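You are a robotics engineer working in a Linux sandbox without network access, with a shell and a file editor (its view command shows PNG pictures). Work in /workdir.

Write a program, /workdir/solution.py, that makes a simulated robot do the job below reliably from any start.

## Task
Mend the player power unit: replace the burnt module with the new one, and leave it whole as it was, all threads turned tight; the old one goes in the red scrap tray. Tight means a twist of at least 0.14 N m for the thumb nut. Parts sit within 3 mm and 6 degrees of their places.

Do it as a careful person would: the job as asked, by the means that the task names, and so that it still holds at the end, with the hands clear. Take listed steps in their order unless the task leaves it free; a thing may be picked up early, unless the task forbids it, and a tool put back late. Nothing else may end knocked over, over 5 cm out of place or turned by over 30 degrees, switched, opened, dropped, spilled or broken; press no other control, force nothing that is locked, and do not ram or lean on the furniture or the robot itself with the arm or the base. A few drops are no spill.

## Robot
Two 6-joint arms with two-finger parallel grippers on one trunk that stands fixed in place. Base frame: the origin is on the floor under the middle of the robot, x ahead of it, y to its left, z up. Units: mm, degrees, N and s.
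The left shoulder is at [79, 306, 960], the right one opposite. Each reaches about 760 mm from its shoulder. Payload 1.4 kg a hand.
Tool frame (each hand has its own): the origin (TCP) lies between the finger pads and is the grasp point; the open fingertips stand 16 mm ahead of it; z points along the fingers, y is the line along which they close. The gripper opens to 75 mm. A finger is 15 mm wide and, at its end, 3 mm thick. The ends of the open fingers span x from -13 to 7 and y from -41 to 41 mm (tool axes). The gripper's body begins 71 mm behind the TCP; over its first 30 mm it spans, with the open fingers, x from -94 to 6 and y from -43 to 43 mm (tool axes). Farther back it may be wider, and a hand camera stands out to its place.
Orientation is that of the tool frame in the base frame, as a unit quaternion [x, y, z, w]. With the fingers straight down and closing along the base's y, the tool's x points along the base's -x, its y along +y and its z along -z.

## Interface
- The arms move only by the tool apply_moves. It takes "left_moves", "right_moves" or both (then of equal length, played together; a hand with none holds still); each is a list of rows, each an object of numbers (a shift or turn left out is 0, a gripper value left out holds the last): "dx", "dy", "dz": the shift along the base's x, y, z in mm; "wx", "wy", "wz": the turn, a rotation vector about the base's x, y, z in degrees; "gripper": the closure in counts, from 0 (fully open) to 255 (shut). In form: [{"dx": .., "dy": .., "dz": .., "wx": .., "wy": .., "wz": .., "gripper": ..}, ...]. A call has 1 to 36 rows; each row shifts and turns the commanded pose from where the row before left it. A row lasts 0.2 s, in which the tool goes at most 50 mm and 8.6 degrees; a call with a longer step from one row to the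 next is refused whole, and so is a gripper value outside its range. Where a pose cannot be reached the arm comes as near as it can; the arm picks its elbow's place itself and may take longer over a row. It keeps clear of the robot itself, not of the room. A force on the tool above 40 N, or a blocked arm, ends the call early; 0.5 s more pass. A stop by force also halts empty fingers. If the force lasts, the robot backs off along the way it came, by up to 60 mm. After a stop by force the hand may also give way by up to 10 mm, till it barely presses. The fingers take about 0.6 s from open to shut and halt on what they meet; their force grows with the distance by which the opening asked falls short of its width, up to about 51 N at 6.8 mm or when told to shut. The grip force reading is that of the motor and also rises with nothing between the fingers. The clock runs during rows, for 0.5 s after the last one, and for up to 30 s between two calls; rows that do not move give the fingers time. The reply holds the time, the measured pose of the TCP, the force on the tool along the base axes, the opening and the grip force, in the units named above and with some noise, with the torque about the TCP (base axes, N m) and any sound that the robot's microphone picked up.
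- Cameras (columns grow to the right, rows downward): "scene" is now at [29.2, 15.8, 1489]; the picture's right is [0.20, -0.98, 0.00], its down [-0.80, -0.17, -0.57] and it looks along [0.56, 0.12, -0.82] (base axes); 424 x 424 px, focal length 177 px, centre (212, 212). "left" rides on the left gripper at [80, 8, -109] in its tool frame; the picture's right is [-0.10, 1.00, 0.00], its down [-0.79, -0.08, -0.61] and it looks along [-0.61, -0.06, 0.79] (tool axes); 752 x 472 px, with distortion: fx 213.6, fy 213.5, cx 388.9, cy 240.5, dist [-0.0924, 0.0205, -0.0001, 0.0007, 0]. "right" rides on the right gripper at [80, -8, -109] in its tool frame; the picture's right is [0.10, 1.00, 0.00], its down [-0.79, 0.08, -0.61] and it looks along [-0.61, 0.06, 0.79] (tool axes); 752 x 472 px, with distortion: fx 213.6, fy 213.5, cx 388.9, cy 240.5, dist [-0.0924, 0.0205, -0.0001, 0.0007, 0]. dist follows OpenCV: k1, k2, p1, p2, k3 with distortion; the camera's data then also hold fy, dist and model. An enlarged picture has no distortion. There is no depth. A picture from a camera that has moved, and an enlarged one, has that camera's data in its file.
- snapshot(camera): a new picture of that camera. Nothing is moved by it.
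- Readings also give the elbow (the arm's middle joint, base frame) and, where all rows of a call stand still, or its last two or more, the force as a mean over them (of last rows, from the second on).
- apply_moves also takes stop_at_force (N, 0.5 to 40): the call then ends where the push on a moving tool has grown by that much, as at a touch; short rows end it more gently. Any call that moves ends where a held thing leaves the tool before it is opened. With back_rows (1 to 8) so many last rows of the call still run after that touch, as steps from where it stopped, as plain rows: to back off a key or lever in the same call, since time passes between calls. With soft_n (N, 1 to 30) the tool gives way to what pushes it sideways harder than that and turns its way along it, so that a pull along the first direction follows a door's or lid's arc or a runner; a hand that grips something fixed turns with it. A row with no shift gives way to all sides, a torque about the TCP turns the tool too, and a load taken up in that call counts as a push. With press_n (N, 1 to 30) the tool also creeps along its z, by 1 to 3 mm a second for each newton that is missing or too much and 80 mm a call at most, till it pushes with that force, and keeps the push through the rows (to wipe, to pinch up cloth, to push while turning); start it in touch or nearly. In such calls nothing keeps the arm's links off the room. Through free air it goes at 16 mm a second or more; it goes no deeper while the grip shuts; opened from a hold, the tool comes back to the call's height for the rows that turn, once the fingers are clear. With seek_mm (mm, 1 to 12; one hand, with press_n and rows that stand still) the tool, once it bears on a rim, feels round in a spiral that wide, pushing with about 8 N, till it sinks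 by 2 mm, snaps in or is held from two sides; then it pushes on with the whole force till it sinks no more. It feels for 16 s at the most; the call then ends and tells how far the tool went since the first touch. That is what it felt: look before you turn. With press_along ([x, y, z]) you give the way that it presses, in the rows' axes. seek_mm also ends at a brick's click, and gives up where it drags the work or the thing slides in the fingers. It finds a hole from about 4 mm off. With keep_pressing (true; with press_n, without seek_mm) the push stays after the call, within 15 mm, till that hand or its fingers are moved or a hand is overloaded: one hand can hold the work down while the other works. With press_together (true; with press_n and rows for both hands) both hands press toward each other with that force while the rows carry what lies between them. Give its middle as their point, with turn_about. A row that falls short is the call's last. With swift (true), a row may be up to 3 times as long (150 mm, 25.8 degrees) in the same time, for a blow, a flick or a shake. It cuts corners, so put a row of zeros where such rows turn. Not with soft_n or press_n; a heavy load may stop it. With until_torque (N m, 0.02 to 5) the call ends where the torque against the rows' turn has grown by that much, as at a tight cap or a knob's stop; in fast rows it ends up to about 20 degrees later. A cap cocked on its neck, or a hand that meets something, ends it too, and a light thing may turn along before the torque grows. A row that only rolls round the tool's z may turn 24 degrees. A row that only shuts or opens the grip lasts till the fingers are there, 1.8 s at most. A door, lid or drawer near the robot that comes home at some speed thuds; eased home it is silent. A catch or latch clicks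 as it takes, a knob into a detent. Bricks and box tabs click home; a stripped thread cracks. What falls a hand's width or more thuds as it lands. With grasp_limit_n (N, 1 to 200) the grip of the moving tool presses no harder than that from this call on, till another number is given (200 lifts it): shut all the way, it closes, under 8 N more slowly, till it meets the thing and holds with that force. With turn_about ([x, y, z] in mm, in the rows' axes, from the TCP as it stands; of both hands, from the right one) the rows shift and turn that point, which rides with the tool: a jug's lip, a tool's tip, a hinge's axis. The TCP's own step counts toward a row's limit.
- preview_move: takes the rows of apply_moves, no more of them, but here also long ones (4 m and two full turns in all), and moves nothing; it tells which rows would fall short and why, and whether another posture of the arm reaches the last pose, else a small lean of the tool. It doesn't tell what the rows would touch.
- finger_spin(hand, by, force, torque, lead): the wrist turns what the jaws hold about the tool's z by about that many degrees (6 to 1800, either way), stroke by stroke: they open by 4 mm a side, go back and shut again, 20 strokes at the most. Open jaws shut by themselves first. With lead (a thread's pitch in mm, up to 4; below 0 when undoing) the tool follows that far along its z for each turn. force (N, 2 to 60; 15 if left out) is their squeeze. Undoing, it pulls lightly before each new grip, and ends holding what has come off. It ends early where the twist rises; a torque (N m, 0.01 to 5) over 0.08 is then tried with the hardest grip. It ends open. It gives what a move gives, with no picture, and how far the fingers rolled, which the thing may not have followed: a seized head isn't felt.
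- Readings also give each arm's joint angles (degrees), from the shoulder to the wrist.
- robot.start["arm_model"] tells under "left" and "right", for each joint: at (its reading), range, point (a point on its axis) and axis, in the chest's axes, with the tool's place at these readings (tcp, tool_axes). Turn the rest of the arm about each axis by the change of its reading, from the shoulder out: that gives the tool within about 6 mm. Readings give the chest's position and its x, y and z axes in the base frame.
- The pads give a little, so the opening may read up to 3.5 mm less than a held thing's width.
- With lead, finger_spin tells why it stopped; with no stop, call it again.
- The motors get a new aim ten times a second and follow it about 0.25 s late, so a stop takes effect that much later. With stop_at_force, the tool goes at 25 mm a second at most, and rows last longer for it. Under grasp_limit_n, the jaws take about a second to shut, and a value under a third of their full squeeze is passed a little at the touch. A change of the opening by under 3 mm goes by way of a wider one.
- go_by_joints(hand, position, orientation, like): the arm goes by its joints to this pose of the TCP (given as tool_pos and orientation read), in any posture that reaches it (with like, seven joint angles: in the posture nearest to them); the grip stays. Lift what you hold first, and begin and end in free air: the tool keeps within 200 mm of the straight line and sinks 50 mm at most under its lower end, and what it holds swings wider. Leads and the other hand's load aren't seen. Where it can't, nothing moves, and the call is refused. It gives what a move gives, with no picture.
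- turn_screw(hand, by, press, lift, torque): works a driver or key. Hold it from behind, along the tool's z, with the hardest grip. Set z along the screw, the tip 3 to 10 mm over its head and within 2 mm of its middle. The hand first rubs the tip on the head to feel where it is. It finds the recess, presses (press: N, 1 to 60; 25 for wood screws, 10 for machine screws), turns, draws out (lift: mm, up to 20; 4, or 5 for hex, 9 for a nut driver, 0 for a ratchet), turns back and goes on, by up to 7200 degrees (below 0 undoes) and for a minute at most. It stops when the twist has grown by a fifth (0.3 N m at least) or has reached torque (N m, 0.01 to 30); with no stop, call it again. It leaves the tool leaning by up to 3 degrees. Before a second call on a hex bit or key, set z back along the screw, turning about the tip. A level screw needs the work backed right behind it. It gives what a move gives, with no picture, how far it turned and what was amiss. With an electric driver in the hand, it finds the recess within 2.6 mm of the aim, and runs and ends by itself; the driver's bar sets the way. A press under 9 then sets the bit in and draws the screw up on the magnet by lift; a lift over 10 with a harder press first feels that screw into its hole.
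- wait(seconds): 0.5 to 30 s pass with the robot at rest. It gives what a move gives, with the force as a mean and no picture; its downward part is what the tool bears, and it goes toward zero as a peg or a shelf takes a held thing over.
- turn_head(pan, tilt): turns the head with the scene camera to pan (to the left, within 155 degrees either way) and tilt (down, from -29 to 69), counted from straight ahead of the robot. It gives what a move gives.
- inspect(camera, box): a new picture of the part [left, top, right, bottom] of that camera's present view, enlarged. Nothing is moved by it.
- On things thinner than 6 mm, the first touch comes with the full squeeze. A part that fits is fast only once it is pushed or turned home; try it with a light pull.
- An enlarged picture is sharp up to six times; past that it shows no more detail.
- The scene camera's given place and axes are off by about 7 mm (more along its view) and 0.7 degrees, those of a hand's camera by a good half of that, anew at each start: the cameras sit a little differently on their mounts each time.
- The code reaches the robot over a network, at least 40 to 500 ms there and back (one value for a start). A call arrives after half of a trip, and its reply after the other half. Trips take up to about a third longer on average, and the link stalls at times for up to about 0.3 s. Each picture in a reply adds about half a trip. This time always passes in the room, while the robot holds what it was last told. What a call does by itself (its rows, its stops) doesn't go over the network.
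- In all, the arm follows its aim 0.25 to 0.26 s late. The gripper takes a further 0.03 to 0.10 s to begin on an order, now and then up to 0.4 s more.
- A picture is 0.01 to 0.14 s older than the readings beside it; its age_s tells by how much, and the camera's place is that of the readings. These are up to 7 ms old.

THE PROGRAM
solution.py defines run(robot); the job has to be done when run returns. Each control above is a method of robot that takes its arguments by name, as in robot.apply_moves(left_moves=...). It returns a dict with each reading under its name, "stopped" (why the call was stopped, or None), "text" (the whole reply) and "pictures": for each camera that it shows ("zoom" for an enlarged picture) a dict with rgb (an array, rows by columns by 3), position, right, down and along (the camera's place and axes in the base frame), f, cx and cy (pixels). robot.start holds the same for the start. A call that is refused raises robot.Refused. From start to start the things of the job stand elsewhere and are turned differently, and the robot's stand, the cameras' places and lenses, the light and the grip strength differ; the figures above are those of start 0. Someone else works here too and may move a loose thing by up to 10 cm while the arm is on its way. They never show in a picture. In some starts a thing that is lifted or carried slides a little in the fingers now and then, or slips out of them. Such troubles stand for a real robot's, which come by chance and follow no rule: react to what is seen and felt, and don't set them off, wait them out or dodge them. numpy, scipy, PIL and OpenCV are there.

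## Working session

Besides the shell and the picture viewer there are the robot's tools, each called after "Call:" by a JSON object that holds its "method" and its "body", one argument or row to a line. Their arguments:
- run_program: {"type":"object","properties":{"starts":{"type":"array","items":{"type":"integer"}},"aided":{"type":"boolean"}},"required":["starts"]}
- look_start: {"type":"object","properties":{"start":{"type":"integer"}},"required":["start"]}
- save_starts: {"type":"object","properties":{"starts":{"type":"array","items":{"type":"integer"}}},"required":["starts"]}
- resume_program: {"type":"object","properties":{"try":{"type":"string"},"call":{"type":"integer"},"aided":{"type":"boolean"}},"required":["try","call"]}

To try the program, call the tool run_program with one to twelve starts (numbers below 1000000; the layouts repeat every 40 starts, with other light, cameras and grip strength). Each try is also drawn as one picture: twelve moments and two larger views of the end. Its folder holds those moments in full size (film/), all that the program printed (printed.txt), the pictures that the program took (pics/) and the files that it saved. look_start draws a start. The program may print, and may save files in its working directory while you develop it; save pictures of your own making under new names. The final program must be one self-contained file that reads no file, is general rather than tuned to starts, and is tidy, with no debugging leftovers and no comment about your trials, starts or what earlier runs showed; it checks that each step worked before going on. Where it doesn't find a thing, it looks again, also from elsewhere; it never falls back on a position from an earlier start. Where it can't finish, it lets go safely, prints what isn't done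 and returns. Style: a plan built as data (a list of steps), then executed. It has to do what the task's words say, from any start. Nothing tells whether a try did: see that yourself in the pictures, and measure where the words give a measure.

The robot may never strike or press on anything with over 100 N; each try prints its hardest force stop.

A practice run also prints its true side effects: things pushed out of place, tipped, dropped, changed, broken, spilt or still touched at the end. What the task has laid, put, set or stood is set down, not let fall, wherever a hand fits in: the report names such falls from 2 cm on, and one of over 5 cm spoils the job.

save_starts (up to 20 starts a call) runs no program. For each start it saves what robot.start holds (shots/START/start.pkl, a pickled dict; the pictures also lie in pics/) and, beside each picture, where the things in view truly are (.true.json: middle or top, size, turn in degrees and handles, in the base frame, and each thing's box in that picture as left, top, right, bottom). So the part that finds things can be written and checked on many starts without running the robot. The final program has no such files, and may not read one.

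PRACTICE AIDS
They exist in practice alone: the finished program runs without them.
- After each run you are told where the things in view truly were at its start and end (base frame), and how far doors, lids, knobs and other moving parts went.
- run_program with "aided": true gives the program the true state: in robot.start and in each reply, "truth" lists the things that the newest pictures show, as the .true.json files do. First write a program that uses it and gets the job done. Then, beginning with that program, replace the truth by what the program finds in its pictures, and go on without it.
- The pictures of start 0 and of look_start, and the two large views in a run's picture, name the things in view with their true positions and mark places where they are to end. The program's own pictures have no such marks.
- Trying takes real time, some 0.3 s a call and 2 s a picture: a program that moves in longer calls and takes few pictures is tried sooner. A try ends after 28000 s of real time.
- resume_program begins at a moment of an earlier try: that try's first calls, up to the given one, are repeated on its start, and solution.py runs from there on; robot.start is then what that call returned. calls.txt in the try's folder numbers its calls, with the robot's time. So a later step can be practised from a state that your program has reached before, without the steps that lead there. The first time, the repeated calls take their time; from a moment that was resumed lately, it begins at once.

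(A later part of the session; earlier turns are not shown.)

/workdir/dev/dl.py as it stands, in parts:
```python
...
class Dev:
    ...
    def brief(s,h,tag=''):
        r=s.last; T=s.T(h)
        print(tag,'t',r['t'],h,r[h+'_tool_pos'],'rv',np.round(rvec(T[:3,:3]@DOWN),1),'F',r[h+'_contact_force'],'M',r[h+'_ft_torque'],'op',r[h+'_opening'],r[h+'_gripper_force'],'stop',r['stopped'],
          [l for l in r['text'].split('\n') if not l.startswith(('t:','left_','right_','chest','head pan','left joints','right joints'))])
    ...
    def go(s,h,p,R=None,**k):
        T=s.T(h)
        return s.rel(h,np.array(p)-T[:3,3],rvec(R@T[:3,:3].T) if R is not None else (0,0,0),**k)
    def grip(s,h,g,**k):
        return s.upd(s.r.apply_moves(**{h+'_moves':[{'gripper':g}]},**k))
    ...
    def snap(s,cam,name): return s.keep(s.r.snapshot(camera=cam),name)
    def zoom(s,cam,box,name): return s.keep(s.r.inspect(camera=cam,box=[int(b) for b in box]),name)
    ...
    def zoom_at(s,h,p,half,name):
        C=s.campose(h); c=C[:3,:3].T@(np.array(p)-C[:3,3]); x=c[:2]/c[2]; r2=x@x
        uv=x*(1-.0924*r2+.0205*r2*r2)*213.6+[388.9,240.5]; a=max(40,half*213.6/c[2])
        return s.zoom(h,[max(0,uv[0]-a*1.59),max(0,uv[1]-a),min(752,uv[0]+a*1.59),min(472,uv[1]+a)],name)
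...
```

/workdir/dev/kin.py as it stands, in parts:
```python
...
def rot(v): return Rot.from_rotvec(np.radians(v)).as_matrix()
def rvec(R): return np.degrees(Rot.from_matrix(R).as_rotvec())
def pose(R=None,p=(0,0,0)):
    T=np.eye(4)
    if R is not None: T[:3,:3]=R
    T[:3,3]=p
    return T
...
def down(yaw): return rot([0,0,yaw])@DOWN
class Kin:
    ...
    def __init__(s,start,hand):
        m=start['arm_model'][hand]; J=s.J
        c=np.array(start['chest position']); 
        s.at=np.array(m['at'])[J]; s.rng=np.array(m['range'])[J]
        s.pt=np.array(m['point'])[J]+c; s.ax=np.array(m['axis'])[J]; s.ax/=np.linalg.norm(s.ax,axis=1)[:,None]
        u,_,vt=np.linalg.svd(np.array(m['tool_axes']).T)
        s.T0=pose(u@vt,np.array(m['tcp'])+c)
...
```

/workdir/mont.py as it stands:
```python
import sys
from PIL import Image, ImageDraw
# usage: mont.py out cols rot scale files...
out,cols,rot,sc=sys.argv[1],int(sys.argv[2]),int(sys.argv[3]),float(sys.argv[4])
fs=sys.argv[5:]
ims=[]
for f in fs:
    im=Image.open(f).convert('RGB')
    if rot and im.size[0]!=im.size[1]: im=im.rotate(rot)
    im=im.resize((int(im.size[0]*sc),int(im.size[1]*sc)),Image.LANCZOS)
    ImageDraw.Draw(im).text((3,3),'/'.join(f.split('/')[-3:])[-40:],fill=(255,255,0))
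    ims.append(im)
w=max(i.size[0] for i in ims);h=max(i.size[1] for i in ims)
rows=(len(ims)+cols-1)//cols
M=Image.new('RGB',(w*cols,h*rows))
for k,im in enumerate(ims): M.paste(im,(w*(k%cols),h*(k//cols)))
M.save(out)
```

Call:
{"method": "run_program", "body": {
  "starts": [27],
  "aided": true
}}

```text
start 27: the program ran to its end; ended at 34 s after 43 calls; force stops 0; side effects: none; picture: runs/006_start27/film.png
truly, at the start (base frame, mm): power unit case middle [451.0, 294.0, 780.0], turned -70.0 degrees; vented cover middle [451.0, 294.0, 793.0], turned -70.0 degrees; new module middle [464.0, 141.0, 757.0], turned 73.0 degrees; thumb nut middle [424.0, 367.0, 809.0], turned -70.0 degrees; thumb nut middle [477.0, 221.0, 809.0], turned -70.0 degrees; red scrap tray top [397.0, -35.0, 754.0], turned 7.0 degrees; scrap tray middle [397.0, -35.0, 760.0], turned 7.0 degrees; parts pad middle [515.0, -55.0, 754.0], turned -90.0 degrees; power unit leaflet middle [420.0, -326.0, 883.0], turned -92.0 degrees
truly, at the end (base frame, mm): power unit case middle [451.0, 294.0, 780.0], turned -70.0 degrees; heat sink middle [438.0, 311.0, 781.0], turned -70.0 degrees; vented cover middle [451.0, 294.0, 793.0], turned -70.0 degrees; new module middle [464.0, 141.0, 757.0], turned 73.0 degrees; thumb nut middle [424.0, 367.0, 809.0], turned -70.0 degrees; thumb nut middle [477.0, 221.0, 809.0], turned -70.0 degrees; red scrap tray top [397.0, -35.0, 754.0], turned 7.0 degrees; player front panel middle [722.0, 172.0, 789.0], turned -5.0 degrees; scrap tray middle [397.0, -35.0, 760.0], turned 7.0 degrees; large cross screwdriver middle [674.0, 126.0, 795.0], turned -178.0 degrees; parts pad middle [515.0, -55.0, 754.0], turned -90.0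 degrees; player top cover middle [737.0, 80.0, 765.0], turned -95.0 degrees; steel rule middle [761.0, 278.0, 751.0], turned -172.0 degrees; red lead plug middle [777.0, 242.0, 791.0], turned -113.0 degrees; black lead plug middle [784.0, 258.0, 791.0], turned -113.0 degrees; meter dial middle [824.0, 241.0, 797.0], turned to 90.0 degrees (shut 0.0, open 180.0)
truly, parts that move: tweezers leg turns from 0 (shut) to 4 (open) degrees: -0 at the start, -0 to -0 on the way, -0 at the end; meter dial turns from 0 (shut) to 180 (open) degrees: 90 at the start, 90 to 90 on the way, 90 at the end
 759.0]}, {'name': 'player top cover', 'centre': [737.0, 80.0, 765.0], 'size': [220.0, 340.0, 30.0], 'yaw': -95.0, 'tilt': 0, 'foot_top_z': [750.0, 780.0]}, {'name': 'steel rule', 'centre': [761.0, 278.0, 751.0], 'size': [100.0, 18.0, 1.0], 'yaw': -172.0, 'tilt': 1, 'foot_top_z': [750.0, 752.0]}, {'name': 'red lead plug', 'centre': [777.0, 242.0, 791.0], 'size': [9.0, 29.0, 14.0], 'yaw': -113.0, 'tilt': 19, 'foot_top_z': [780.0, 802.0]}, {'name': 'black lead plug', 'centre': [784.0, 258.0, 791.0], 'size': [9.0, 29.0, 14.0], 'yaw': -113.0, 'tilt': 19, 'foot_top_z': [780.0, 803.0]}, {'name': 'meter dial', 'centre': [824.0, 241.0, 797.0], 'handles': [[823.0, 242.0, 802.0]], 'moves': 'turns', 'axis': [0.3, -0.12, -0.95], 'pivot': [825.0, 241.0, 794.0], 'now': 90.0, 'shut_open': [0.0, 180.0]}]
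 t 22.8 left [476.6, 224.2, 851.0] rv [-0.2 -0.3 20.2] F [0.7, 0.4, -0.3] M [0.04, -0.02, 0.02] op 74.8 0.1 stop None []
 t 23.6 left [476.3, 223.9, 851.3] rv [-0.2 -0.2 20.2] F [0.1, 0.0, -0.4] M [0.0, 0.02, -0.01] op 74.8 0.1 stop None []
 t 24.3 left [476.3, 223.9, 851.5] rv [-0.2 -0.2 20.2] F [-0.1, 0.7, -0.6] M [0.02, -0.03, -0.01] op 74.8 0.1 stop None []
 t 25.1 left [477.1, 224.3, 852.8] rv [-0.2 -0.3 20.2] F [0.4, 0.2, -0.8] M [-0.04, -0.01, 0.02] op 74.8 0.1 stop None []
 t 25.8 left [476.9, 223.9, 852.5] rv [-0.2 -0.3 20.2] F [-0.6, 0.1, 0.0] M [-0.01, -0.02, 0.03] op 74.8 0.2 stop None []
 t 26.6 left [477.1, 223.9, 853.5] rv [-0.2 -0.3 20.2] F [-0.1, 0.4, -0.1] M [-0.01, 0.0, -0.05] op 74.8 0.2 stop None []
 t 27.3 left [477.5, 223.5, 854.3] rv [-0.2 -0.3 20.2] F [0.0, -0.6, -1.0] M [0.0, -0.01, 0.02] op 74.8 0.1 stop None []
 t 28.1 left [478.0, 223.3, 854.5] rv [-0.3 -0.3 20.1] F [-0.1, 0.2, 0.1] M [0.02, 0.0, 0.03] op 74.8 0.1 stop None []
 t 28.8 left [478.0, 223.3, 854.5] rv [-0.3 -0.3 20.1] F [0.0, -0.5, 0.2] M [0.01, 0.0, 0.02] op 74.8 0.1 stop None []
 t 29.6 left [478.0, 223.3, 854.5] rv [-0.3 -0.3 20.1] F [-1.5, 0.3, -0.1] M [-0.04, -0.03, -0.04] op 74.8 0.0 stop None []
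 t 30.3 left [479.7, 223.3, 854.6] rv [-0.3 -0.3 20.1] F [0.0, 0.0, -0.3] M [0.01, -0.02, 0.0] op 74.8 0.0 stop None []
 t 31.1 left [479.7, 223.3, 854.7] rv [-0.3 -0.5 20.2] F [-0.6, 0.1, 0.2] M [-0.01, -0.02, 0.01] op 74.8 0.1 stop None []
 t 32.4 left [480.1, 223.8, 854.2] rv [-0.1 -0.3 20.2] F [-0.7, -0.6, 0.3] M [0.01, 0.04, 0.05] op 0.0 44.7 stop None []
 t 33.5 left [480.1, 223.8, 853.8] rv [-0.1 -0.3 20.2] F [-1.1, 0.3, -0.2] M [-0.02, -0.03, -0.02] op 37.1 0.0 stop None []
```

```bash
cd /workdir; d=runs/006_start27; grep '^[0-9] t' $d/printed.txt | cut -c1-330; python3 mont.py v.png 2 180 1 $d/p0.png $d/z0.png $d/z2.png $d/z4.png $d/z7.png $d/half.png
```

```text
0 t 1.8 left [429.1, 296.4, 929.8] rv [-0.2  0.  19.7] F [-1.0, -0.4, -0.1] M [-0.03, 0.0, -0.02] op 74.8 0.0 stop None []
1 t 3.0 left [450.6, 293.7, 882.0] rv [ 0.1  0.2 20.1] F [-1.1, 0.9, 0.1] M [0.0, 0.0, 0.01] op 74.8 0.1 stop None []
2 t 4.1 left [458.3, 292.1, 888.7] rv [-1.8 11.9 20.1] F [-2.7, -0.1, -0.1] M [0.03, 0.02, 0.01] op 74.8 0.1 stop None ['left hand out of reach, approached as far as the arm can: row 2 (row 2: joint 4 at its end (1 is at the shoulder); short by 3.0 mm and 3.0 degrees)']
3 t 6.3 left [452.4, 294.3, 876.9] rv [ -0.1   0.1 -29.5] F [-0.2, 0.9, -0.5] M [-0.01, 0.01, 0.07] op 74.8 0.1 stop None []
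4 t 9.6 left [451.5, 293.0, 879.7] rv [ 0.1  0.1 68.8] F [-0.4, -0.4, -0.5] M [0.01, 0.02, 0.0] op 74.8 0.1 stop None []
5 t 11.4 left [450.4, 294.3, 880.4] rv [1.000e-01 0.000e+00 1.052e+02] F [0.6, 0.8, 1.2] M [-0.02, 0.04, 0.01] op 74.8 0.1 stop None []
6 t 16.6 left [451.4, 295.6, 880.5] rv [ -0.4   0.2 -69.1] F [1.7, -0.9, -0.5] M [0.02, 0.02, 0.02] op 74.8 0.0 stop None []
7 t 19.8 left [422.9, 364.7, 851.7] rv [ 0.1  0.1 19.5] F [-0.1, -0.3, -0.7] M [-0.01, 0.0, -0.05] op 74.8 0.0 stop None []
8 t 21.9 left [477.0, 225.2, 851.4] rv [-0.3 -0.3 20.4] F [0.7, -0.3, 0.6] M [0.0, 0.02, 0.01] op 74.8 0.1 stop None []
```

View /workdir/v.png

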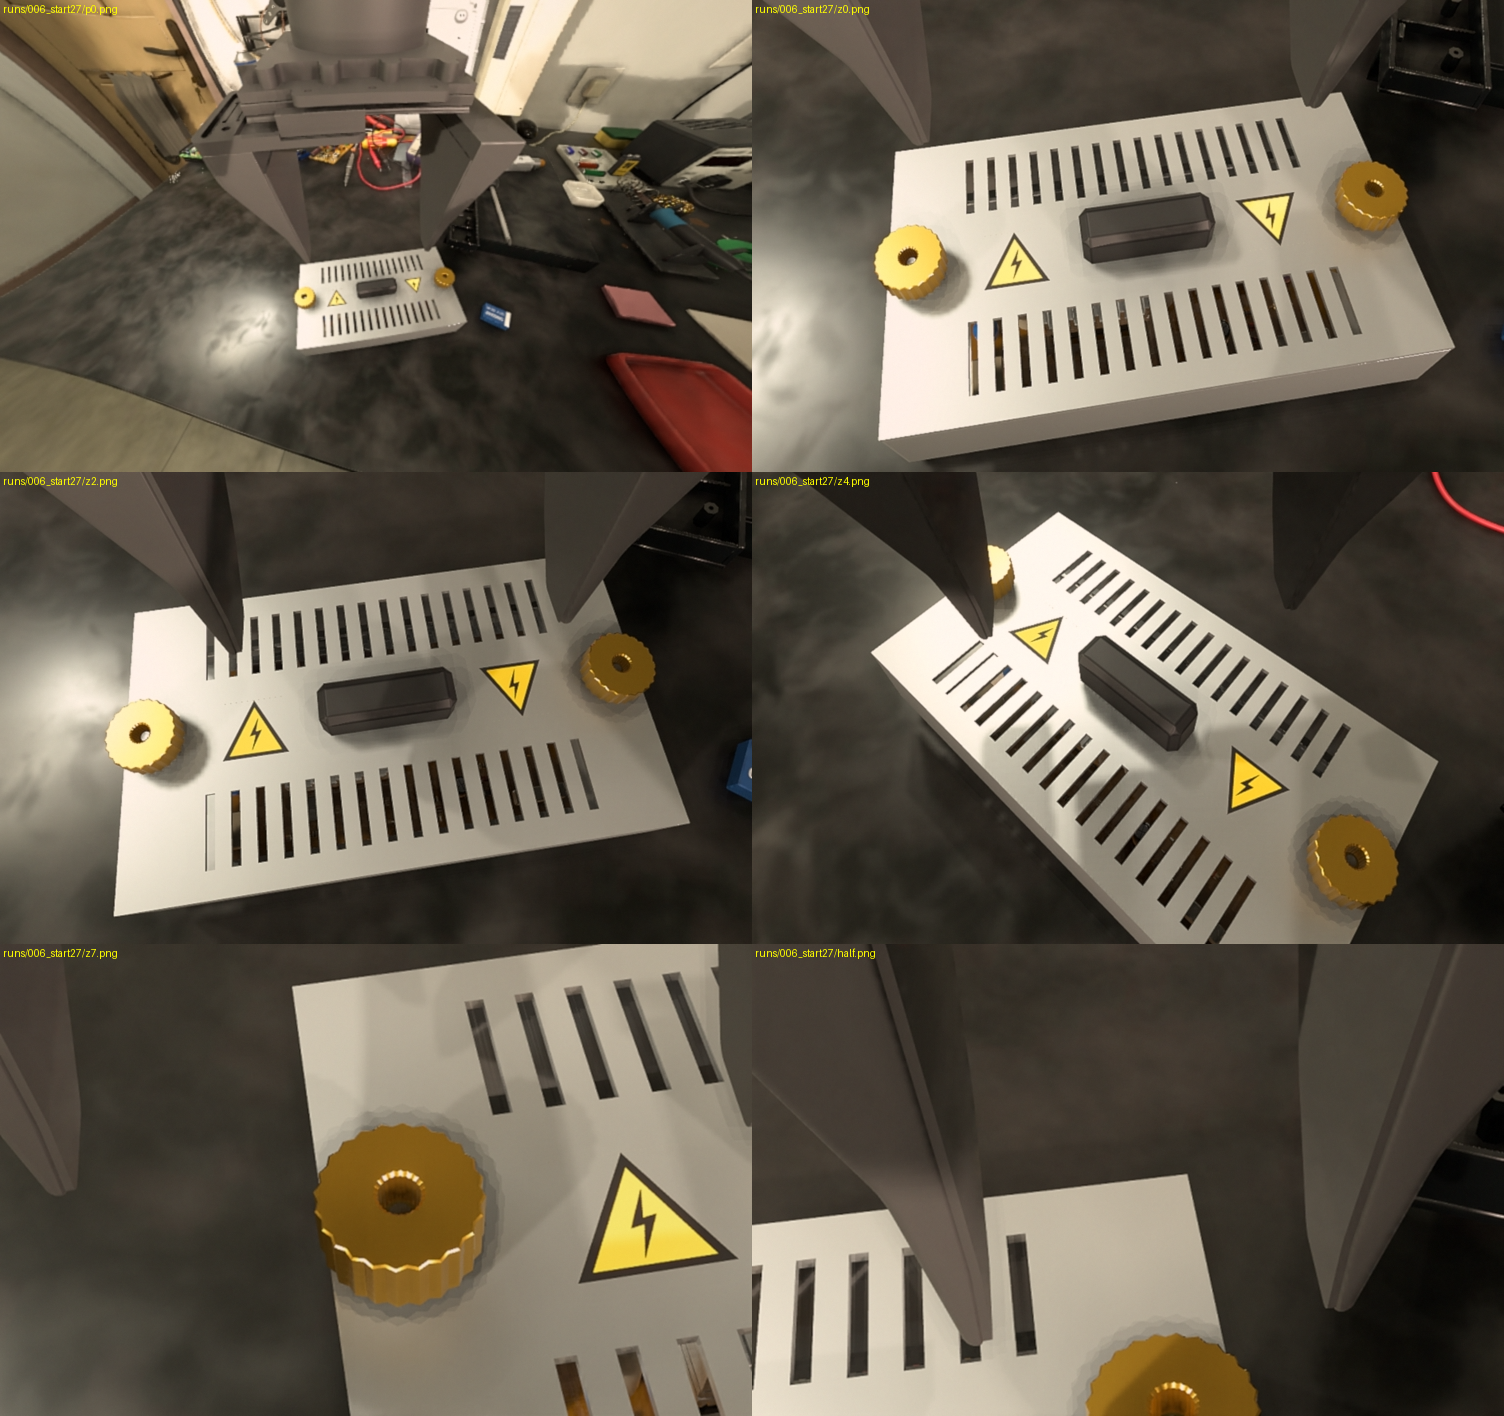

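```bash
cd /workdir/dev; cat > ms.py <<'E'
import numpy as np,pickle,cv2
from kin import *
def load(f): return pickle.load(open(f if f.endswith('pkl') else f+'.pkl','rb'))
def Kof(p): return np.array([[p['f'],0,p['cx']],[0,p.get('fy',p['f']),p['cy']],[0,0,1]]),np.array(p.get('dist',np.zeros(5)),float)
def campose(p):
    u,_,vt=np.linalg.svd(np.array([p['right'],p['down'],p['along']]).T); return pose(u@vt,p['position'])
def pnp(p,X,uv):
    K,D=Kof(p); ok,r,t=cv2.solvePnP(np.array(X,float),np.array(uv,float),K,D,flags=cv2.SOLVEPNP_SQPNP)
    r,t=cv2.solvePnPRefineLM(np.array(X,float),np.array(uv,float),K,D,r,t)
    T=pose(cv2.Rodrigues(r)[0],t.ravel()); print('res',np.round(proj(p,T,X)-uv,1).tolist()); return T
def proj(p,T,X):
    K,D=Kof(p); return cv2.projectPoints(np.array(X,float).reshape(-1,3),cv2.Rodrigues(T[:3,:3])[0],T[:3,3].copy(),K,D)[0].reshape(-1,2)
def rect(p,T,z,x0,x1,y0,y1,s,grid=10):
    xs=np.arange(x0,x1,1/s); ys=np.arange(y1,y0,-1/s); X,Y=np.meshgrid(xs,ys)
    uv=proj(p,T,np.c_[X.ravel(),Y.ravel(),np.full(X.size,z)]).reshape(*X.shape,2).astype(np.float32)
    im=cv2.remap(p['rgb'][...,::-1].copy(),uv[...,0],uv[...,1],cv2.INTER_CUBIC)
    if grid:
        for x in range(int(np.ceil(x0/grid))*grid,int(x1),grid):
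            u=int(round((x-x0)*s)); im[::3,u]=(0,255,0); cv2.putText(im,str(x),(u+1,12),0,.4,(0,255,255))
        for y in range(int(np.ceil(y0/grid))*grid+grid,int(y1),grid):
            v=int(round((y1-y)*s)); im[v,::3]=(0,255,0); cv2.putText(im,str(y),(1,v-2),0,.4,(0,255,255))
    return im
def back(p,T,uv,z):
    K,D=Kof(p); n=cv2.undistortPoints(np.array(uv,float).reshape(-1,1,2),K,D).reshape(-1,2)
    Ti=np.linalg.inv(T); d=np.c_[n,np.ones(len(n))]@Ti[:3,:3].T; o=Ti[:3,3]
    return o+d*((z-o[2])/d[:,2])[:,None]
def flip(uv): return np.array([751,471])-np.array(uv,float)
E
cat > t2.py <<'E'
from ms import *
d=load('../runs/006_start27/z0'); p=d['pic']
uv=flip([(144,152),(127,440),(702,347),(589,92)])
X=[(-88,49,52),(-88,-49,52),(88,-49,52),(88,49,52)]
T=pnp(p,X,uv)
W=campose(p)@T; print(np.round(W,2), rvec(W[:3,:3]@rot([0,0,70])))
cv2.imwrite('../v.png',rect(p,T,52,-95,95,-55,55,8))
E
python3 t2.py
```

```text
res [[0.2, -0.1], [-0.1, 0.1], [-0.1, -0.1], [0.1, 0.0]]
[[ 3.8000e-01  9.3000e-01  2.0000e-02  4.4355e+02]
 [-9.3000e-01  3.7000e-01  4.0000e-02  2.8218e+02]
 [ 3.0000e-02 -4.0000e-02  1.0000e+00  7.5521e+02]
 [ 0.0000e+00  0.0000e+00  0.0000e+00  1.0000e+00]] [-2.35987847  1.4666776   2.06645634]
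```

View /workdir/v.png

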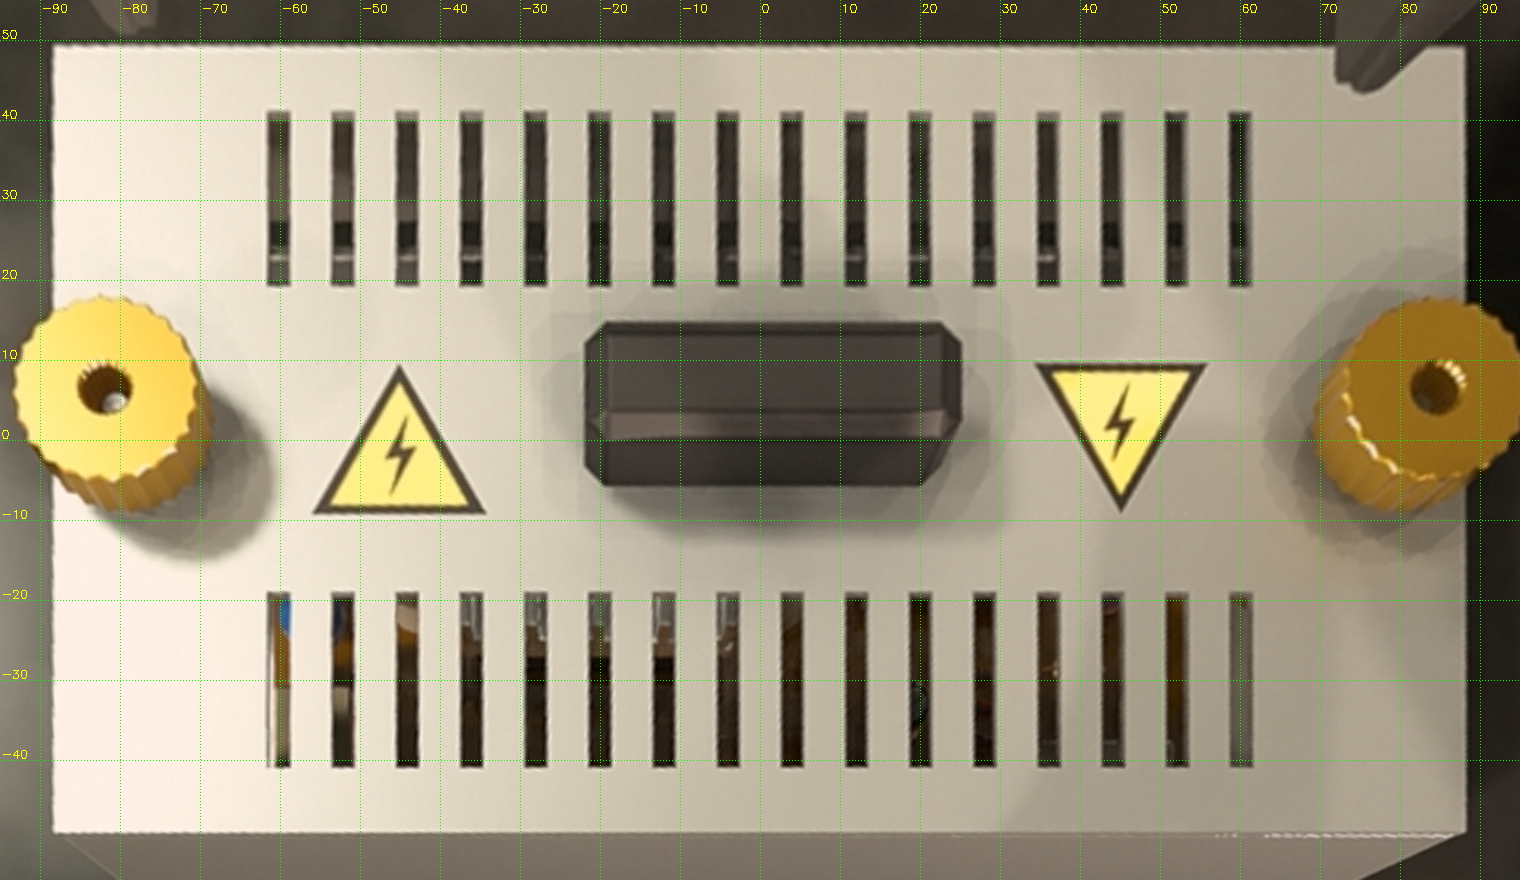

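```bash
cd /workdir/dev; cat > ef.py <<'E'
from ms import *
from scipy import ndimage as ndi
def inv(T): return pose(T[:3,:3].T,-T[:3,:3].T@T[:3,3])
def app(T,X): return np.asarray(X,float)@T[:3,:3].T+T[:3,3]
class View:
    def __init__(s,p):
        s.p=p; s.rgb=p['rgb']; s.f=p['f']; s.c=np.array([p['cx'],p['cy']]); s.k=np.array(p.get('dist',[0,0]))[:2]
        s.pose=campose(p); s.img=np.log(cv2.GaussianBlur(s.rgb.astype(np.float32),(0,0),.8)+20)
    def project(s,X):
        x=X[...,:2]/np.maximum(X[...,2:],1); r2=np.minimum((x*x).sum(-1,keepdims=True),6)
        return x*(1+s.k[0]*r2+s.k[1]*r2*r2)*s.f+s.c
def poly(pts,step=2,closed=True,sign=0,trim=.4):
    """rows x y z tx ty tz sign; sign=+1: brighter to the left of the direction seen from above"""
    pts=np.array(pts,float); out=[]
    for a,b in zip(pts,np.roll(pts,-1,0) if closed else pts[1:]):
        L=np.linalg.norm(b-a); n=max(1,int((L-2*trim)/step)); t=(b-a)/L
        for u in trim+(np.arange(n)+.5)/n*(L-2*trim): out.append([*(a+u*t),*t,sign])
    return np.array(out)
def rectp(x0,x1,y0,y1,z,**k): return poly([(x0,y0,z),(x1,y0,z),(x1,y1,z),(x0,y1,z)],**k)
def cover_model():
    m=[rectp(-88,88,-49,49,52,sign=1,step=2)]
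    for sg in(1,-1):
        for x in range(-60,61,8): m.append(rectp(x-1.5,x+1.5,sg*30-11,sg*30+11,52,sign=-1,step=7))
        m.append(poly([(sg*-56,sg*-9.2,52),(sg*-34,sg*-9.2,52),(sg*-45,sg*9.5,52)],sign=-1,step=1.5))
    return np.vstack(m)
def fit(v,M,T,ranges=(4,2,1,.6),prior=None,sig=None):
    T=T.copy(); c0=M[:,:3].mean(0)
    for rg in ranges:
        X=app(T,M[:,:3]); uv=v.project(X); t=v.project(X+M[:,3:6]@T[:3,:3].T*.1)-uv
        t/=np.linalg.norm(t,axis=1)[:,None]+1e-9; n=np.c_[t[:,1],-t[:,0]]
        ppm=v.f/np.median(X[:,2]); R=int(np.ceil(max(rg*ppm,2)))+2; o=np.arange(-R,R+1.)
        g=(uv[:,None]+n[:,None]*o[None,:,None]).astype(np.float32)
        h,w=v.img.shape[:2]; ok=((g[...,0]>=0)&(g[...,0]<w-1)&(g[...,1]>=0)&(g[...,1]<h-1)).all(1)
        pr=np.stack([ndi.map_coordinates(v.img[...,c],[g[...,1],g[...,0]],order=1) for c in range(3)],-1)
        pr=np.exp(pr); d=(pr[:,2:]-pr[:,:-2])/ (pr.mean(1,keepdims=True))
        G=np.where(M[:,6:7]==0,np.sqrt((d*d).mean(-1)),d.mean(-1)*M[:,6:7])
        a,b,c=G[:,:-2],G[:,1:-1],G[:,2:]; pk=(b>a)&(b>=c)&(b>.04)&ok[:,None]
        off=o[2:-2]+np.where(pk,.5*(a-c)/np.minimum(a-2*b+c,-1e-6),0); st=np.where(pk,b/(b+.15),0)
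        for it in range(8):
            s=max(rg*ppm*(.7 if it<3 else .4),.5)
            X=app(T,M[:,:3]); cen=app(T,c0); u=v.project(X); cur=((u-uv)*n).sum(1)
            W=st/(1+((off-cur[:,None])/s)**2)**2; j=W.argmax(1); i=np.arange(len(j)); w_=W[i,j]; r=off[i,j]-cur
            Jp=np.stack([((v.project(X+e*.01)-u)*n).sum(1)/.01 for e in np.eye(3)],1)
            J=np.c_[Jp,np.radians(np.cross(X-cen,Jp))]
            H=(J.T*w_)@J; dx=np.linalg.solve(H+np.eye(6)*.1,(J.T*w_)@r)
            Rr=rot(dx[3:]); T=pose(Rr,cen+dx[:3]-Rr@cen)@T
    good=(w_>0)&(np.abs(r)<max(1,.35*ppm))
    return T,dict(score=good.sum()/max(1,ok.sum()),n=int(ok.sum()),rms=np.sqrt((r[good]**2).mean()) if good.any() else 9,mean=r[good].mean() if good.any() else 0,good=good,uv=u,H=H)
def draw(v,info,f,sc=2):
    im=cv2.resize(v.rgb[...,::-1].copy(),None,fx=sc,fy=sc,interpolation=cv2.INTER_CUBIC)
    for u,g in zip(info['uv'],info['good']): cv2.circle(im,tuple(int(x) for x in (u+.5)*sc),1,(0,255,0) if g else (0,0,255),-1)
    cv2.imwrite(f,im[::-1,::-1])
def search(v,M,T,rng=16,step=4):
    best=None
    for dx in np.arange(-rng,rng+1,step):
        for dy in np.arange(-rng,rng+1,step):
            Tn,i=fit(v,M[::3],T@pose(None,(dx,dy,0)),ranges=(4,2))
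            if best is None or i['score']>best[1]['score']: best=Tn,i
    return fit(v,M,best[0],ranges=(2,1,.6))
E
cat > t3.py <<'E'
from ef import *
np.set_printoptions(suppress=True,precision=2,linewidth=150)
M=cover_model(); U=pose(rot([0,0,-70]),(450.7,294,750))
E=None; out=[]
for i in range(9):
  for k in 'zp':
    d=load(f'../runs/006_start27/{k}{i}'); v=View(d['pic'])
    if k=='z':
        T,info=search(v,M,inv(v.pose)@pose(rot([-2.4,1.5,2.1])@U[:3,:3],(443.5,282,755)),rng=12,step=6)
    else: T,info=fit(v,M,T)
    W=v.pose@T; print(k,i,W[:3,3]-U[:3,3],rvec(W[:3,:3]@U[:3,:3].T),{a:np.round(b,2) for a,b in info.items() if a in('score','n','rms','mean')})
    if k=='z': out.append((d['read'],v.pose,T))
pickle.dump(out,open('k27.pkl','wb'))
E
time python3 t3.py
```

```text
z 0 [ -7.41 -11.66   5.94] [-2.27  1.58  2.14] {'score': np.float64(0.93), 'n': np.int64(606), 'rms': np.float64(0.34), 'mean': np.float64(0.14)}
p 0 [ -8.02 -12.28   5.98] [-2.25  1.67  2.08] {'score': np.float64(0.92), 'n': np.int64(606), 'rms': np.float64(0.31), 'mean': np.float64(-0.13)}
z 1 [-6.   -9.85  6.52] [-2.2   1.51  2.15] {'score': np.float64(0.9), 'n': np.int64(606), 'rms': np.float64(0.34), 'mean': np.float64(0.13)}
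p 1 [ -6.25 -10.2    6.37] [-2.18  1.61  2.07] {'score': np.float64(0.9), 'n': np.int64(606), 'rms': np.float64(0.29), 'mean': np.float64(-0.07)}
z 2 [-6.43 -7.88 10.27] [-1.96  1.67  2.74] {'score': np.float64(0.84), 'n': np.int64(606), 'rms': np.float64(0.38), 'mean': np.float64(0.13)}
p 2 [-6.89 -8.3  10.23] [-1.8   1.77  2.77] {'score': np.float64(0.89), 'n': np.int64(606), 'rms': np.float64(0.29), 'mean': np.float64(-0.07)}
z 3 [-9.81 -5.35  5.53] [-2.04  1.77  2.06] {'score': np.float64(0.92), 'n': np.int64(555), 'rms': np.float64(0.37), 'mean': np.float64(0.15)}
p 3 [-10.3   -5.25   5.42] [-2.01  1.88  1.85] {'score': np.float64(0.92), 'n': np.int64(606), 'rms': np.float64(0.28), 'mean': np.float64(-0.06)}
z 4 [-0.51 -8.34  6.57] [-2.13  1.37  2.45] {'score': np.float64(0.94), 'n': np.int64(568), 'rms': np.float64(0.31), 'mean': np.float64(0.12)}
p 4 [-0.25 -8.57  6.17] [-2.02  1.08  2.41] {'score': np.float64(0.94), 'n': np.int64(606), 'rms': np.float64(0.26), 'mean': np.float64(-0.05)}
z 5 [ 1.89 -6.42  6.07] [-2.08  1.45  2.42] {'score': np.float64(0.91), 'n': np.int64(540), 'rms': np.float64(0.29), 'mean': np.float64(0.11)}
p 5 [ 2.62 -6.54  5.94] [-2.01  0.98  2.29] {'score': np.float64(0.92), 'n': np.int64(606), 'rms': np.float64(0.27), 'mean': np.float64(-0.06)}
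z 6 [-10.12  -1.57   4.49] [-2.    2.09  2.05] {'score': np.float64(0.95), 'n': np.int64(542), 'rms': np.float64(0.36), 'mean': np.float64(0.14)}
p 6 [-10.55  -1.46   4.39] [-2.    2.39  1.93] {'score': np.float64(0.92), 'n': np.int64(606), 'rms': np.float64(0.26), 'mean': np.float64(-0.05)}
z 7 [-1.57 -6.46  8.66] [-2.11  1.26  2.51] {'score': np.float64(0.93), 'n': np.int64(150), 'rms': np.float64(0.44), 'mean': np.float64(0.07)}
p 7 [-1.52 -6.78  8.19] [-2.26  1.15  2.42] {'score': np.float64(0.84), 'n': np.int64(606), 'rms': np.float64(0.29), 'mean': np.float64(-0.06)}
z 8 [-8.42 -7.88  5.51] [-2.51  2.36  2.03] {'score': np.float64(0.87), 'n': np.int64(152), 'rms': np.float64(0.53), 'mean': np.float64(-0.02)}
p 8 [-8.85 -7.87  5.8 ] [-2.18  2.13  2.25] {'score': np.float64(0.91), 'n': np.int64(606), 'rms': np.float64(0.27), 'mean': np.float64(0.0)}
real	0m3.060s
user	0m2.990s
sys	0m0.128s
```

```bash
cd /workdir/dev; sed -i "s/s.c=np.array(\[p\['cx'\],p\['cy'\]\])/s.c=np.array([p['cx'],p['cy']])-.5/" ef.py; python3 t3.py | cut -c1-60 | head -8; cat > t4.py <<'E'
from ef import *
from scipy.optimize import least_squares
np.set_printoptions(suppress=True,precision=2,linewidth=150)
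st=pickle.load(open('../shots/27/start.pkl','rb')); k=Kin(st,'left'); obs=pickle.load(open('k27.pkl','rb'))
U=pose(rot([0,0,-70]),(450.7,294,750))
def tool(r): return pose(Rot.from_quat(r['left_orientation']).as_matrix(),r['left_tool_pos'])
for r,C,T in obs:
    q=np.array(r['left_joint angles'])[k.J]; F=k.fk(q); print(q,F[:3,3]-tool(r)[:3,3],rvec(F[:3,:3]@tool(r)[:3,:3].T),(inv(tool(r))@C)[:3,3],rvec((inv(tool(r))@C)[:3,:3]))
def res(x):
    out=[]
    for r,C,T in obs:
        q=np.array(r['left_joint angles'])[k.J]
        Ct=k.fk(q+x[:6])@inv(k.fk(q))@C@pose(rot(x[9:12]),x[6:9])
        W=Ct@T; U2=U@pose(rot([0,0,x[14]]),(x[12],x[13],0))
        out+=[*(W[:3,3]-U2[:3,3]),*(rvec(W[:3,:3]@U2[:3,:3].T)*3)]
    return np.r_[out,x[:6]*.1,x[6:9]*.1,x[9:12],x[12:]]
s=least_squares(res,np.zeros(15)); print(s.x); print(s.fun[:54].reshape(-1,6)/[1,1,1,3,3,3])
E
python3 t4.py
```

```text
z 0 [ -7.29 -11.44   6.05] [-2.24  1.54  2.16] {'score': np.
p 0 [ -7.61 -11.54   6.32] [-2.14  1.55  2.13] {'score': np.
z 1 [-5.87 -9.62  6.64] [-2.17  1.46  2.17] {'score': np.flo
p 1 [-5.92 -9.61  6.65] [-2.09  1.49  2.12] {'score': np.flo
z 2 [-6.29 -7.66 10.35] [-1.93  1.63  2.76] {'score': np.flo
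p 2 [-6.5  -7.68 10.44] [-1.72  1.65  2.8 ] {'score': np.flo
z 3 [-9.53 -5.29  5.64] [-2.03  1.69  2.09] {'score': np.flo
p 3 [-9.64 -5.08  5.71] [-1.99  1.73  1.91] {'score': np.flo
[-1.7 31.7 75.4 72.9 89.8 18.1] [-0.03  0.23  0.  ] [0.03 0.03 0.11] [  80.49    7.86 -109.38] [-28.49 -31.36  91.78]
[-1.1 38.6 75.2 66.4 90.1 19.1] [ 0.36 -0.37  0.31] [ 0.03 -0.04  0.06] [  80.66    7.69 -109.39] [-28.41 -31.3   91.74]
[-2.2 54.1 49.6 87.7 86.6 17.7] [ 0.14 -0.1   0.31] [ 0.04 -0.07  0.09] [  80.62    7.85 -109.22] [-28.55 -31.34  91.78]
[  3.6  38.7  76.3  65.3  89.8 -26. ] [-0.24 -0.3  -0.04] [-0.1   0.17 -0.05] [  80.35    8.19 -109.41] [-28.23 -31.52  91.89]
[-4.8 33.2 84.5 62.4 90.1 64. ] [0.16 0.43 0.24] [ 0.06 -0.05 -0.  ] [  80.25    8.25 -109.34] [-28.43 -31.37  91.86]
[-5.5 27.1 93.8 59.2 90.1 99.7] [ 0.3  -0.02  0.02] [0.02 0.02 0.  ] [  80.1     8.27 -109.22] [-28.49 -31.33  91.89]
[  6.3  33.7  83.6  63.2  89.8 -62.8] [ 0.06 -0.11 -0.03] [ 0.01  0.14 -0.03] [  80.24    7.75 -109.27] [-28.33 -31.45  91.76]
[-11.1  35.8  87.   57.3  90.1   8.4] [0.39 0.23 0.04] [-0.01 -0.01  0.05] [  80.13    7.81 -109.15] [-28.37 -31.39  91.78]
[ 7.3 46.9 68.  64.7 89.8 27.7] [-0.03  0.13 -0.09] [0.03 0.03 0.01] [  81.05    7.38 -109.15] [-28.42 -31.48  91.98]
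[ 1.01 -1.04  2.27 -2.88  2.1  -1.25  2.86  0.46  3.82  0.02  0.07  0.01  0.31  0.8   0.07]
[[ 0.16 -1.2  -0.93 -0.03 -0.01 -0.1 ]
 [ 0.13 -0.85 -0.18  0.02 -0.11 -0.1 ]
 [ 0.67  0.79  2.04  0.01  0.02  0.1 ]
 [ 0.17  0.13  0.03  0.02 -0.11 -0.18]
 [ 0.13  0.31 -0.58  0.13 -0.02  0.2 ]
 [-0.23 -0.14 -0.85  0.17  0.13  0.2 ]
 [ 0.18  0.37 -0.06 -0.08  0.11 -0.19]
 [-0.39  1.05 -0.18  0.35  0.05  0.27]
 [ 0.03 -0.47  0.61 -0.54  0.49 -0.2 ]]
```

```bash
cd /workdir/dev; cat > t5.py <<'E'
from ef import *
np.set_printoptions(suppress=True,precision=2,linewidth=150)
def tool(r): return pose(Rot.from_quat(r['left_orientation']).as_matrix(),r['left_tool_pos'])
for f,uv in (('z2',[(235,181),(566,151)]),('half',[(228,401),(588,367)])):
    d=load('../runs/006_start27/'+f); p=d['pic']; C=inv(tool(d['read']))@campose(p)@pose(None,(2.86,.46,3.82))
    for z in (14,16,18): print(f,d['read']['left_opening'],back(p,inv(C),flip(uv),z).ravel())
E
python3 t5.py; cd ..; python3 mont.py v.png 2 180 1 runs/006_start27/shut.png runs/006_start27/p8.png
```

```text
z2 74.8 [  6.41  39.5   14.     5.93 -40.1   14.  ]
z2 74.8 [  5.22  39.98  16.     4.74 -40.94  16.  ]
z2 74.8 [  4.04  40.47  18.     3.55 -41.78  18.  ]
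half 37.1 [  6.51  19.95  14.     6.03 -20.71  14.  ]
half 37.1 [  5.33  20.11  16.     4.84 -21.23  16.  ]
half 37.1 [  4.16  20.26  18.     3.66 -21.74  18.  ]
```

View /workdir/v.png

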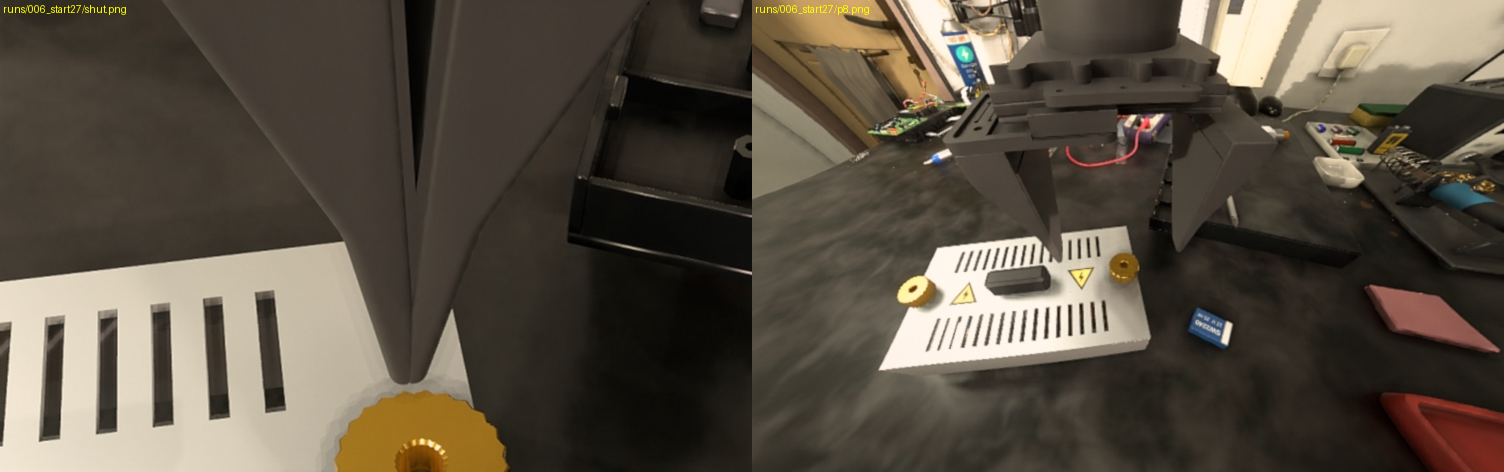

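```bash
cd /workdir/dev; cat > ../solution.py <<'E'
import sys; sys.path.insert(0,'/workdir/dev')
from dl import *
from ef import *
np.set_printoptions(suppress=True,precision=2,linewidth=150)
def run(robot):
    d=Dev(robot); h='left'
    d.go('left',(330,130,900),down(0)); d.go('right',(300,-20,930),down(80)); d.brief('left'); d.brief('right')
    d.snap('right','s0')
    d.zoom_at('right',d.T('left')[:3,3]+[5,-37,10],45,'s1')
    d.grip('left',255)
    d.go('left',(330,100,870),down(0))
    d.snap('right','s2')
    d.zoom_at('right',d.T('left')[:3,3]+[5,0,10],45,'s3')
    d.grip('left',0)
    d.go('right',(300,-150,970),down(0))
    d.go('left',(330,250,900),down(20))
    d.go('left',(440,294,850),down(20))
    for g in (0,100,180,255):
        d.grip('left',g); d.zoom('left',[310,170,470,270],f'f{g}')
    d.grip('left',0)
E
```

```text
(no output)
```

Call:
{"method": "run_program", "body": {
  "starts": [27]
}}

```text
start 27: the program ran to its end; ended at 17 s after 21 calls; force stops 0; side effects: none; picture: runs/007_start27/film.png
truly, at the start (base frame, mm): power unit case middle [451.0, 294.0, 780.0], turned -70.0 degrees; vented cover middle [451.0, 294.0, 793.0], turned -70.0 degrees; new module middle [464.0, 141.0, 757.0], turned 73.0 degrees; thumb nut middle [424.0, 367.0, 809.0], turned -70.0 degrees; thumb nut middle [477.0, 221.0, 809.0], turned -70.0 degrees; red scrap tray top [397.0, -35.0, 754.0], turned 7.0 degrees; scrap tray middle [397.0, -35.0, 760.0], turned 7.0 degrees; parts pad middle [515.0, -55.0, 754.0], turned -90.0 degrees; power unit leaflet middle [420.0, -326.0, 883.0], turned -92.0 degrees
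truly, at the end (base frame, mm): power unit case middle [451.0, 294.0, 780.0], turned -70.0 degrees; heat sink middle [438.0, 311.0, 781.0], turned -70.0 degrees; vented cover middle [451.0, 294.0, 793.0], turned -70.0 degrees; new module middle [464.0, 141.0, 757.0], turned 73.0 degrees; heat sink clamp middle [438.0, 311.0, 789.0], turned -70.0 degrees; thumb nut middle [424.0, 367.0, 809.0], turned -70.0 degrees; thumb nut middle [477.0, 221.0, 809.0], turned -70.0 degrees; burnt module middle [438.0, 311.0, 771.0], turned -70.0 degrees; red scrap tray top [397.0, -35.0, 754.0], turned 7.0 degrees; power unit leaflet middle [420.0, -326.0, 883.0], turned -92.0 degrees; scrap tray middle [397.0, -35.0, 760.0], turned 7.0 degrees; player front panel middle [722.0, 172.0, 789.0], turned -5.0 degrees; parts pad middle [515.0, -55.0, 754.0], turned -90.0 degrees; steel rule middle [761.0, 278.0, 751.0], turned -172.0 degrees; large cross screwdriver middle [674.0, 126.0, 795.0], turned -178.0 degrees; tweezers leg middle [764.0, 409.0, 755.0], turned to -0.0 degrees (shut 0.0, open 4.0)
truly, parts that move: tweezers leg turns from 0 (shut) to 4 (open) degrees: -0 at the start, -0 to -0 on the way, -0 at the end
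 t 3.3 left [327.5, 162.7, 908.0] rv [-0.3  0.3  0.3] F [-0.8, 1.0, -0.9] M [-0.01, 0.05, 0.0] op 74.8 0.0 stop None ['right hand out of reach, approached as far as the arm can: row 1 (row 1: the arm would meet the other arm; short by 6.0 mm and 7.0 degrees)']
 t 3.3 right [270.8, 21.9, 974.4] rv [-0.3  0.3  0.9] F [0.1, -0.9, -0.6] M [-0.01, 0.0, -0.01] op 75.1 0.0 stop None ['right hand out of reach, approached as far as the arm can: row 1 (row 1: the arm would meet the other arm; short by 6.0 mm and 7.0 degrees)']
```

```bash
cd /workdir; d=$(ls -d runs/*|tail -1); python3 mont.py v.png 2 180 1 $d/s1.png $d/s3.png $d/f0.png $d/f180.png
```

```text
(no output)
```

View /workdir/v.png

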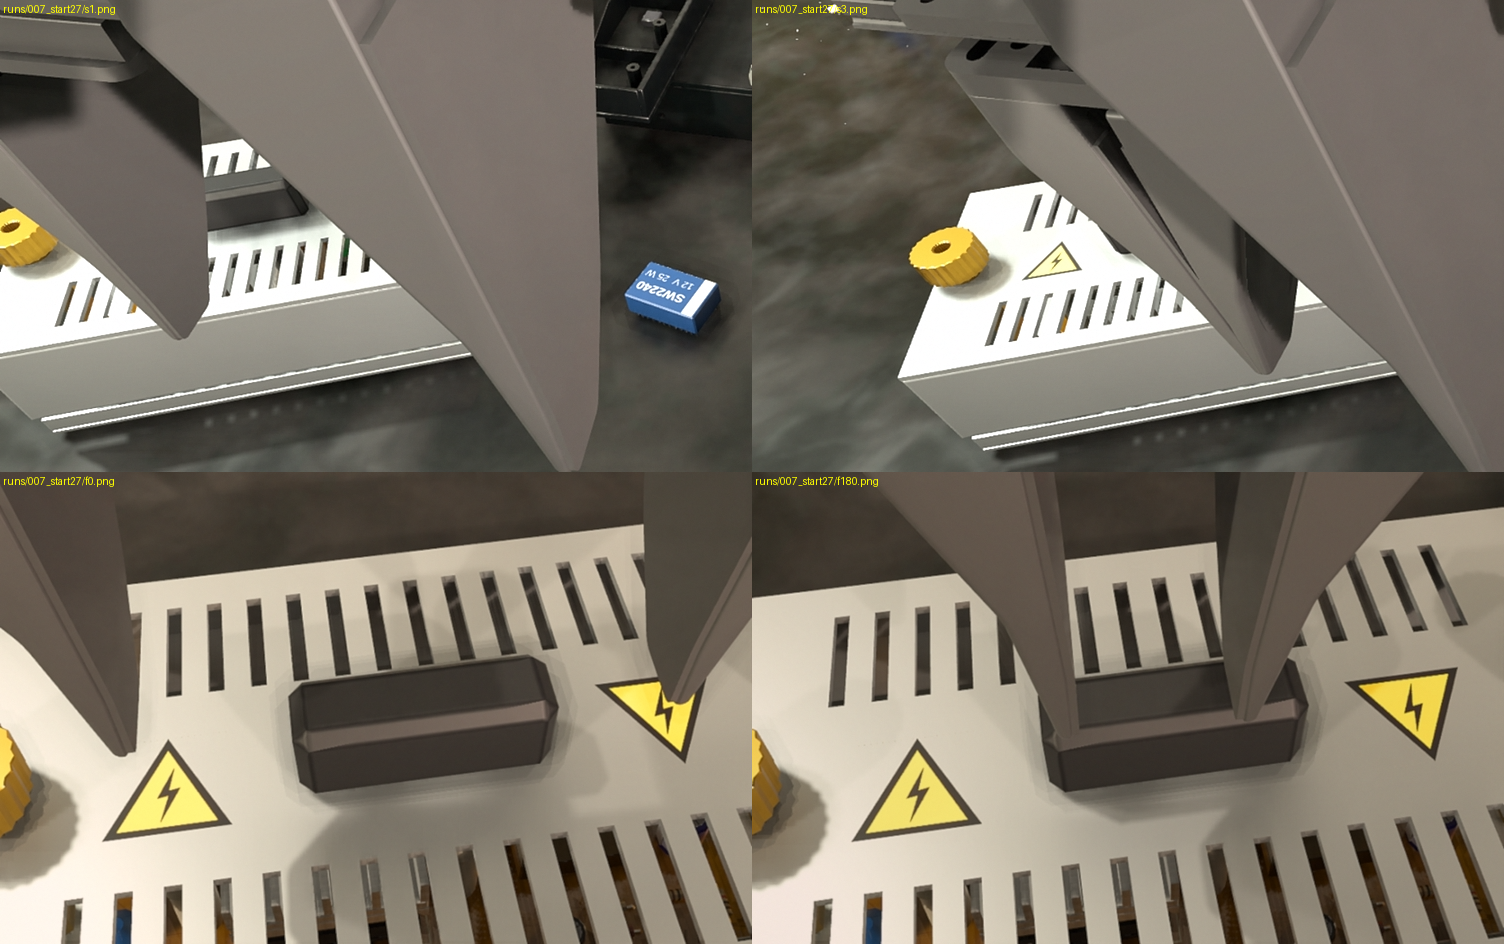

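```bash
cd /workdir/dev; cat > t6.py <<'E'
from ef import *
np.set_printoptions(suppress=True,precision=2,linewidth=150)
def tool(r): return pose(Rot.from_quat(r['left_orientation']).as_matrix(),r['left_tool_pos'])
R='../runs/007_start27/'
ims=[]
for g in (0,100,180,255):
    d=load(R+f'f{g}'); print(d['read']['left_opening'],d['pic']['f'],d['pic']['cx'],d['pic']['cy'])
    ims.append(d['pic']['rgb'][::-1,::-1,::-1][180:340])
cv2.imwrite('../v.png',cv2.resize(np.vstack(ims),None,fx=2,fy=2,interpolation=cv2.INTER_CUBIC))
E
python3 t6.py
```

```text
74.8 981.2 371.2 332.7
45.8 981.2 371.2 332.7
21.9 981.2 371.2 332.7
0.0 981.2 371.2 332.7
```

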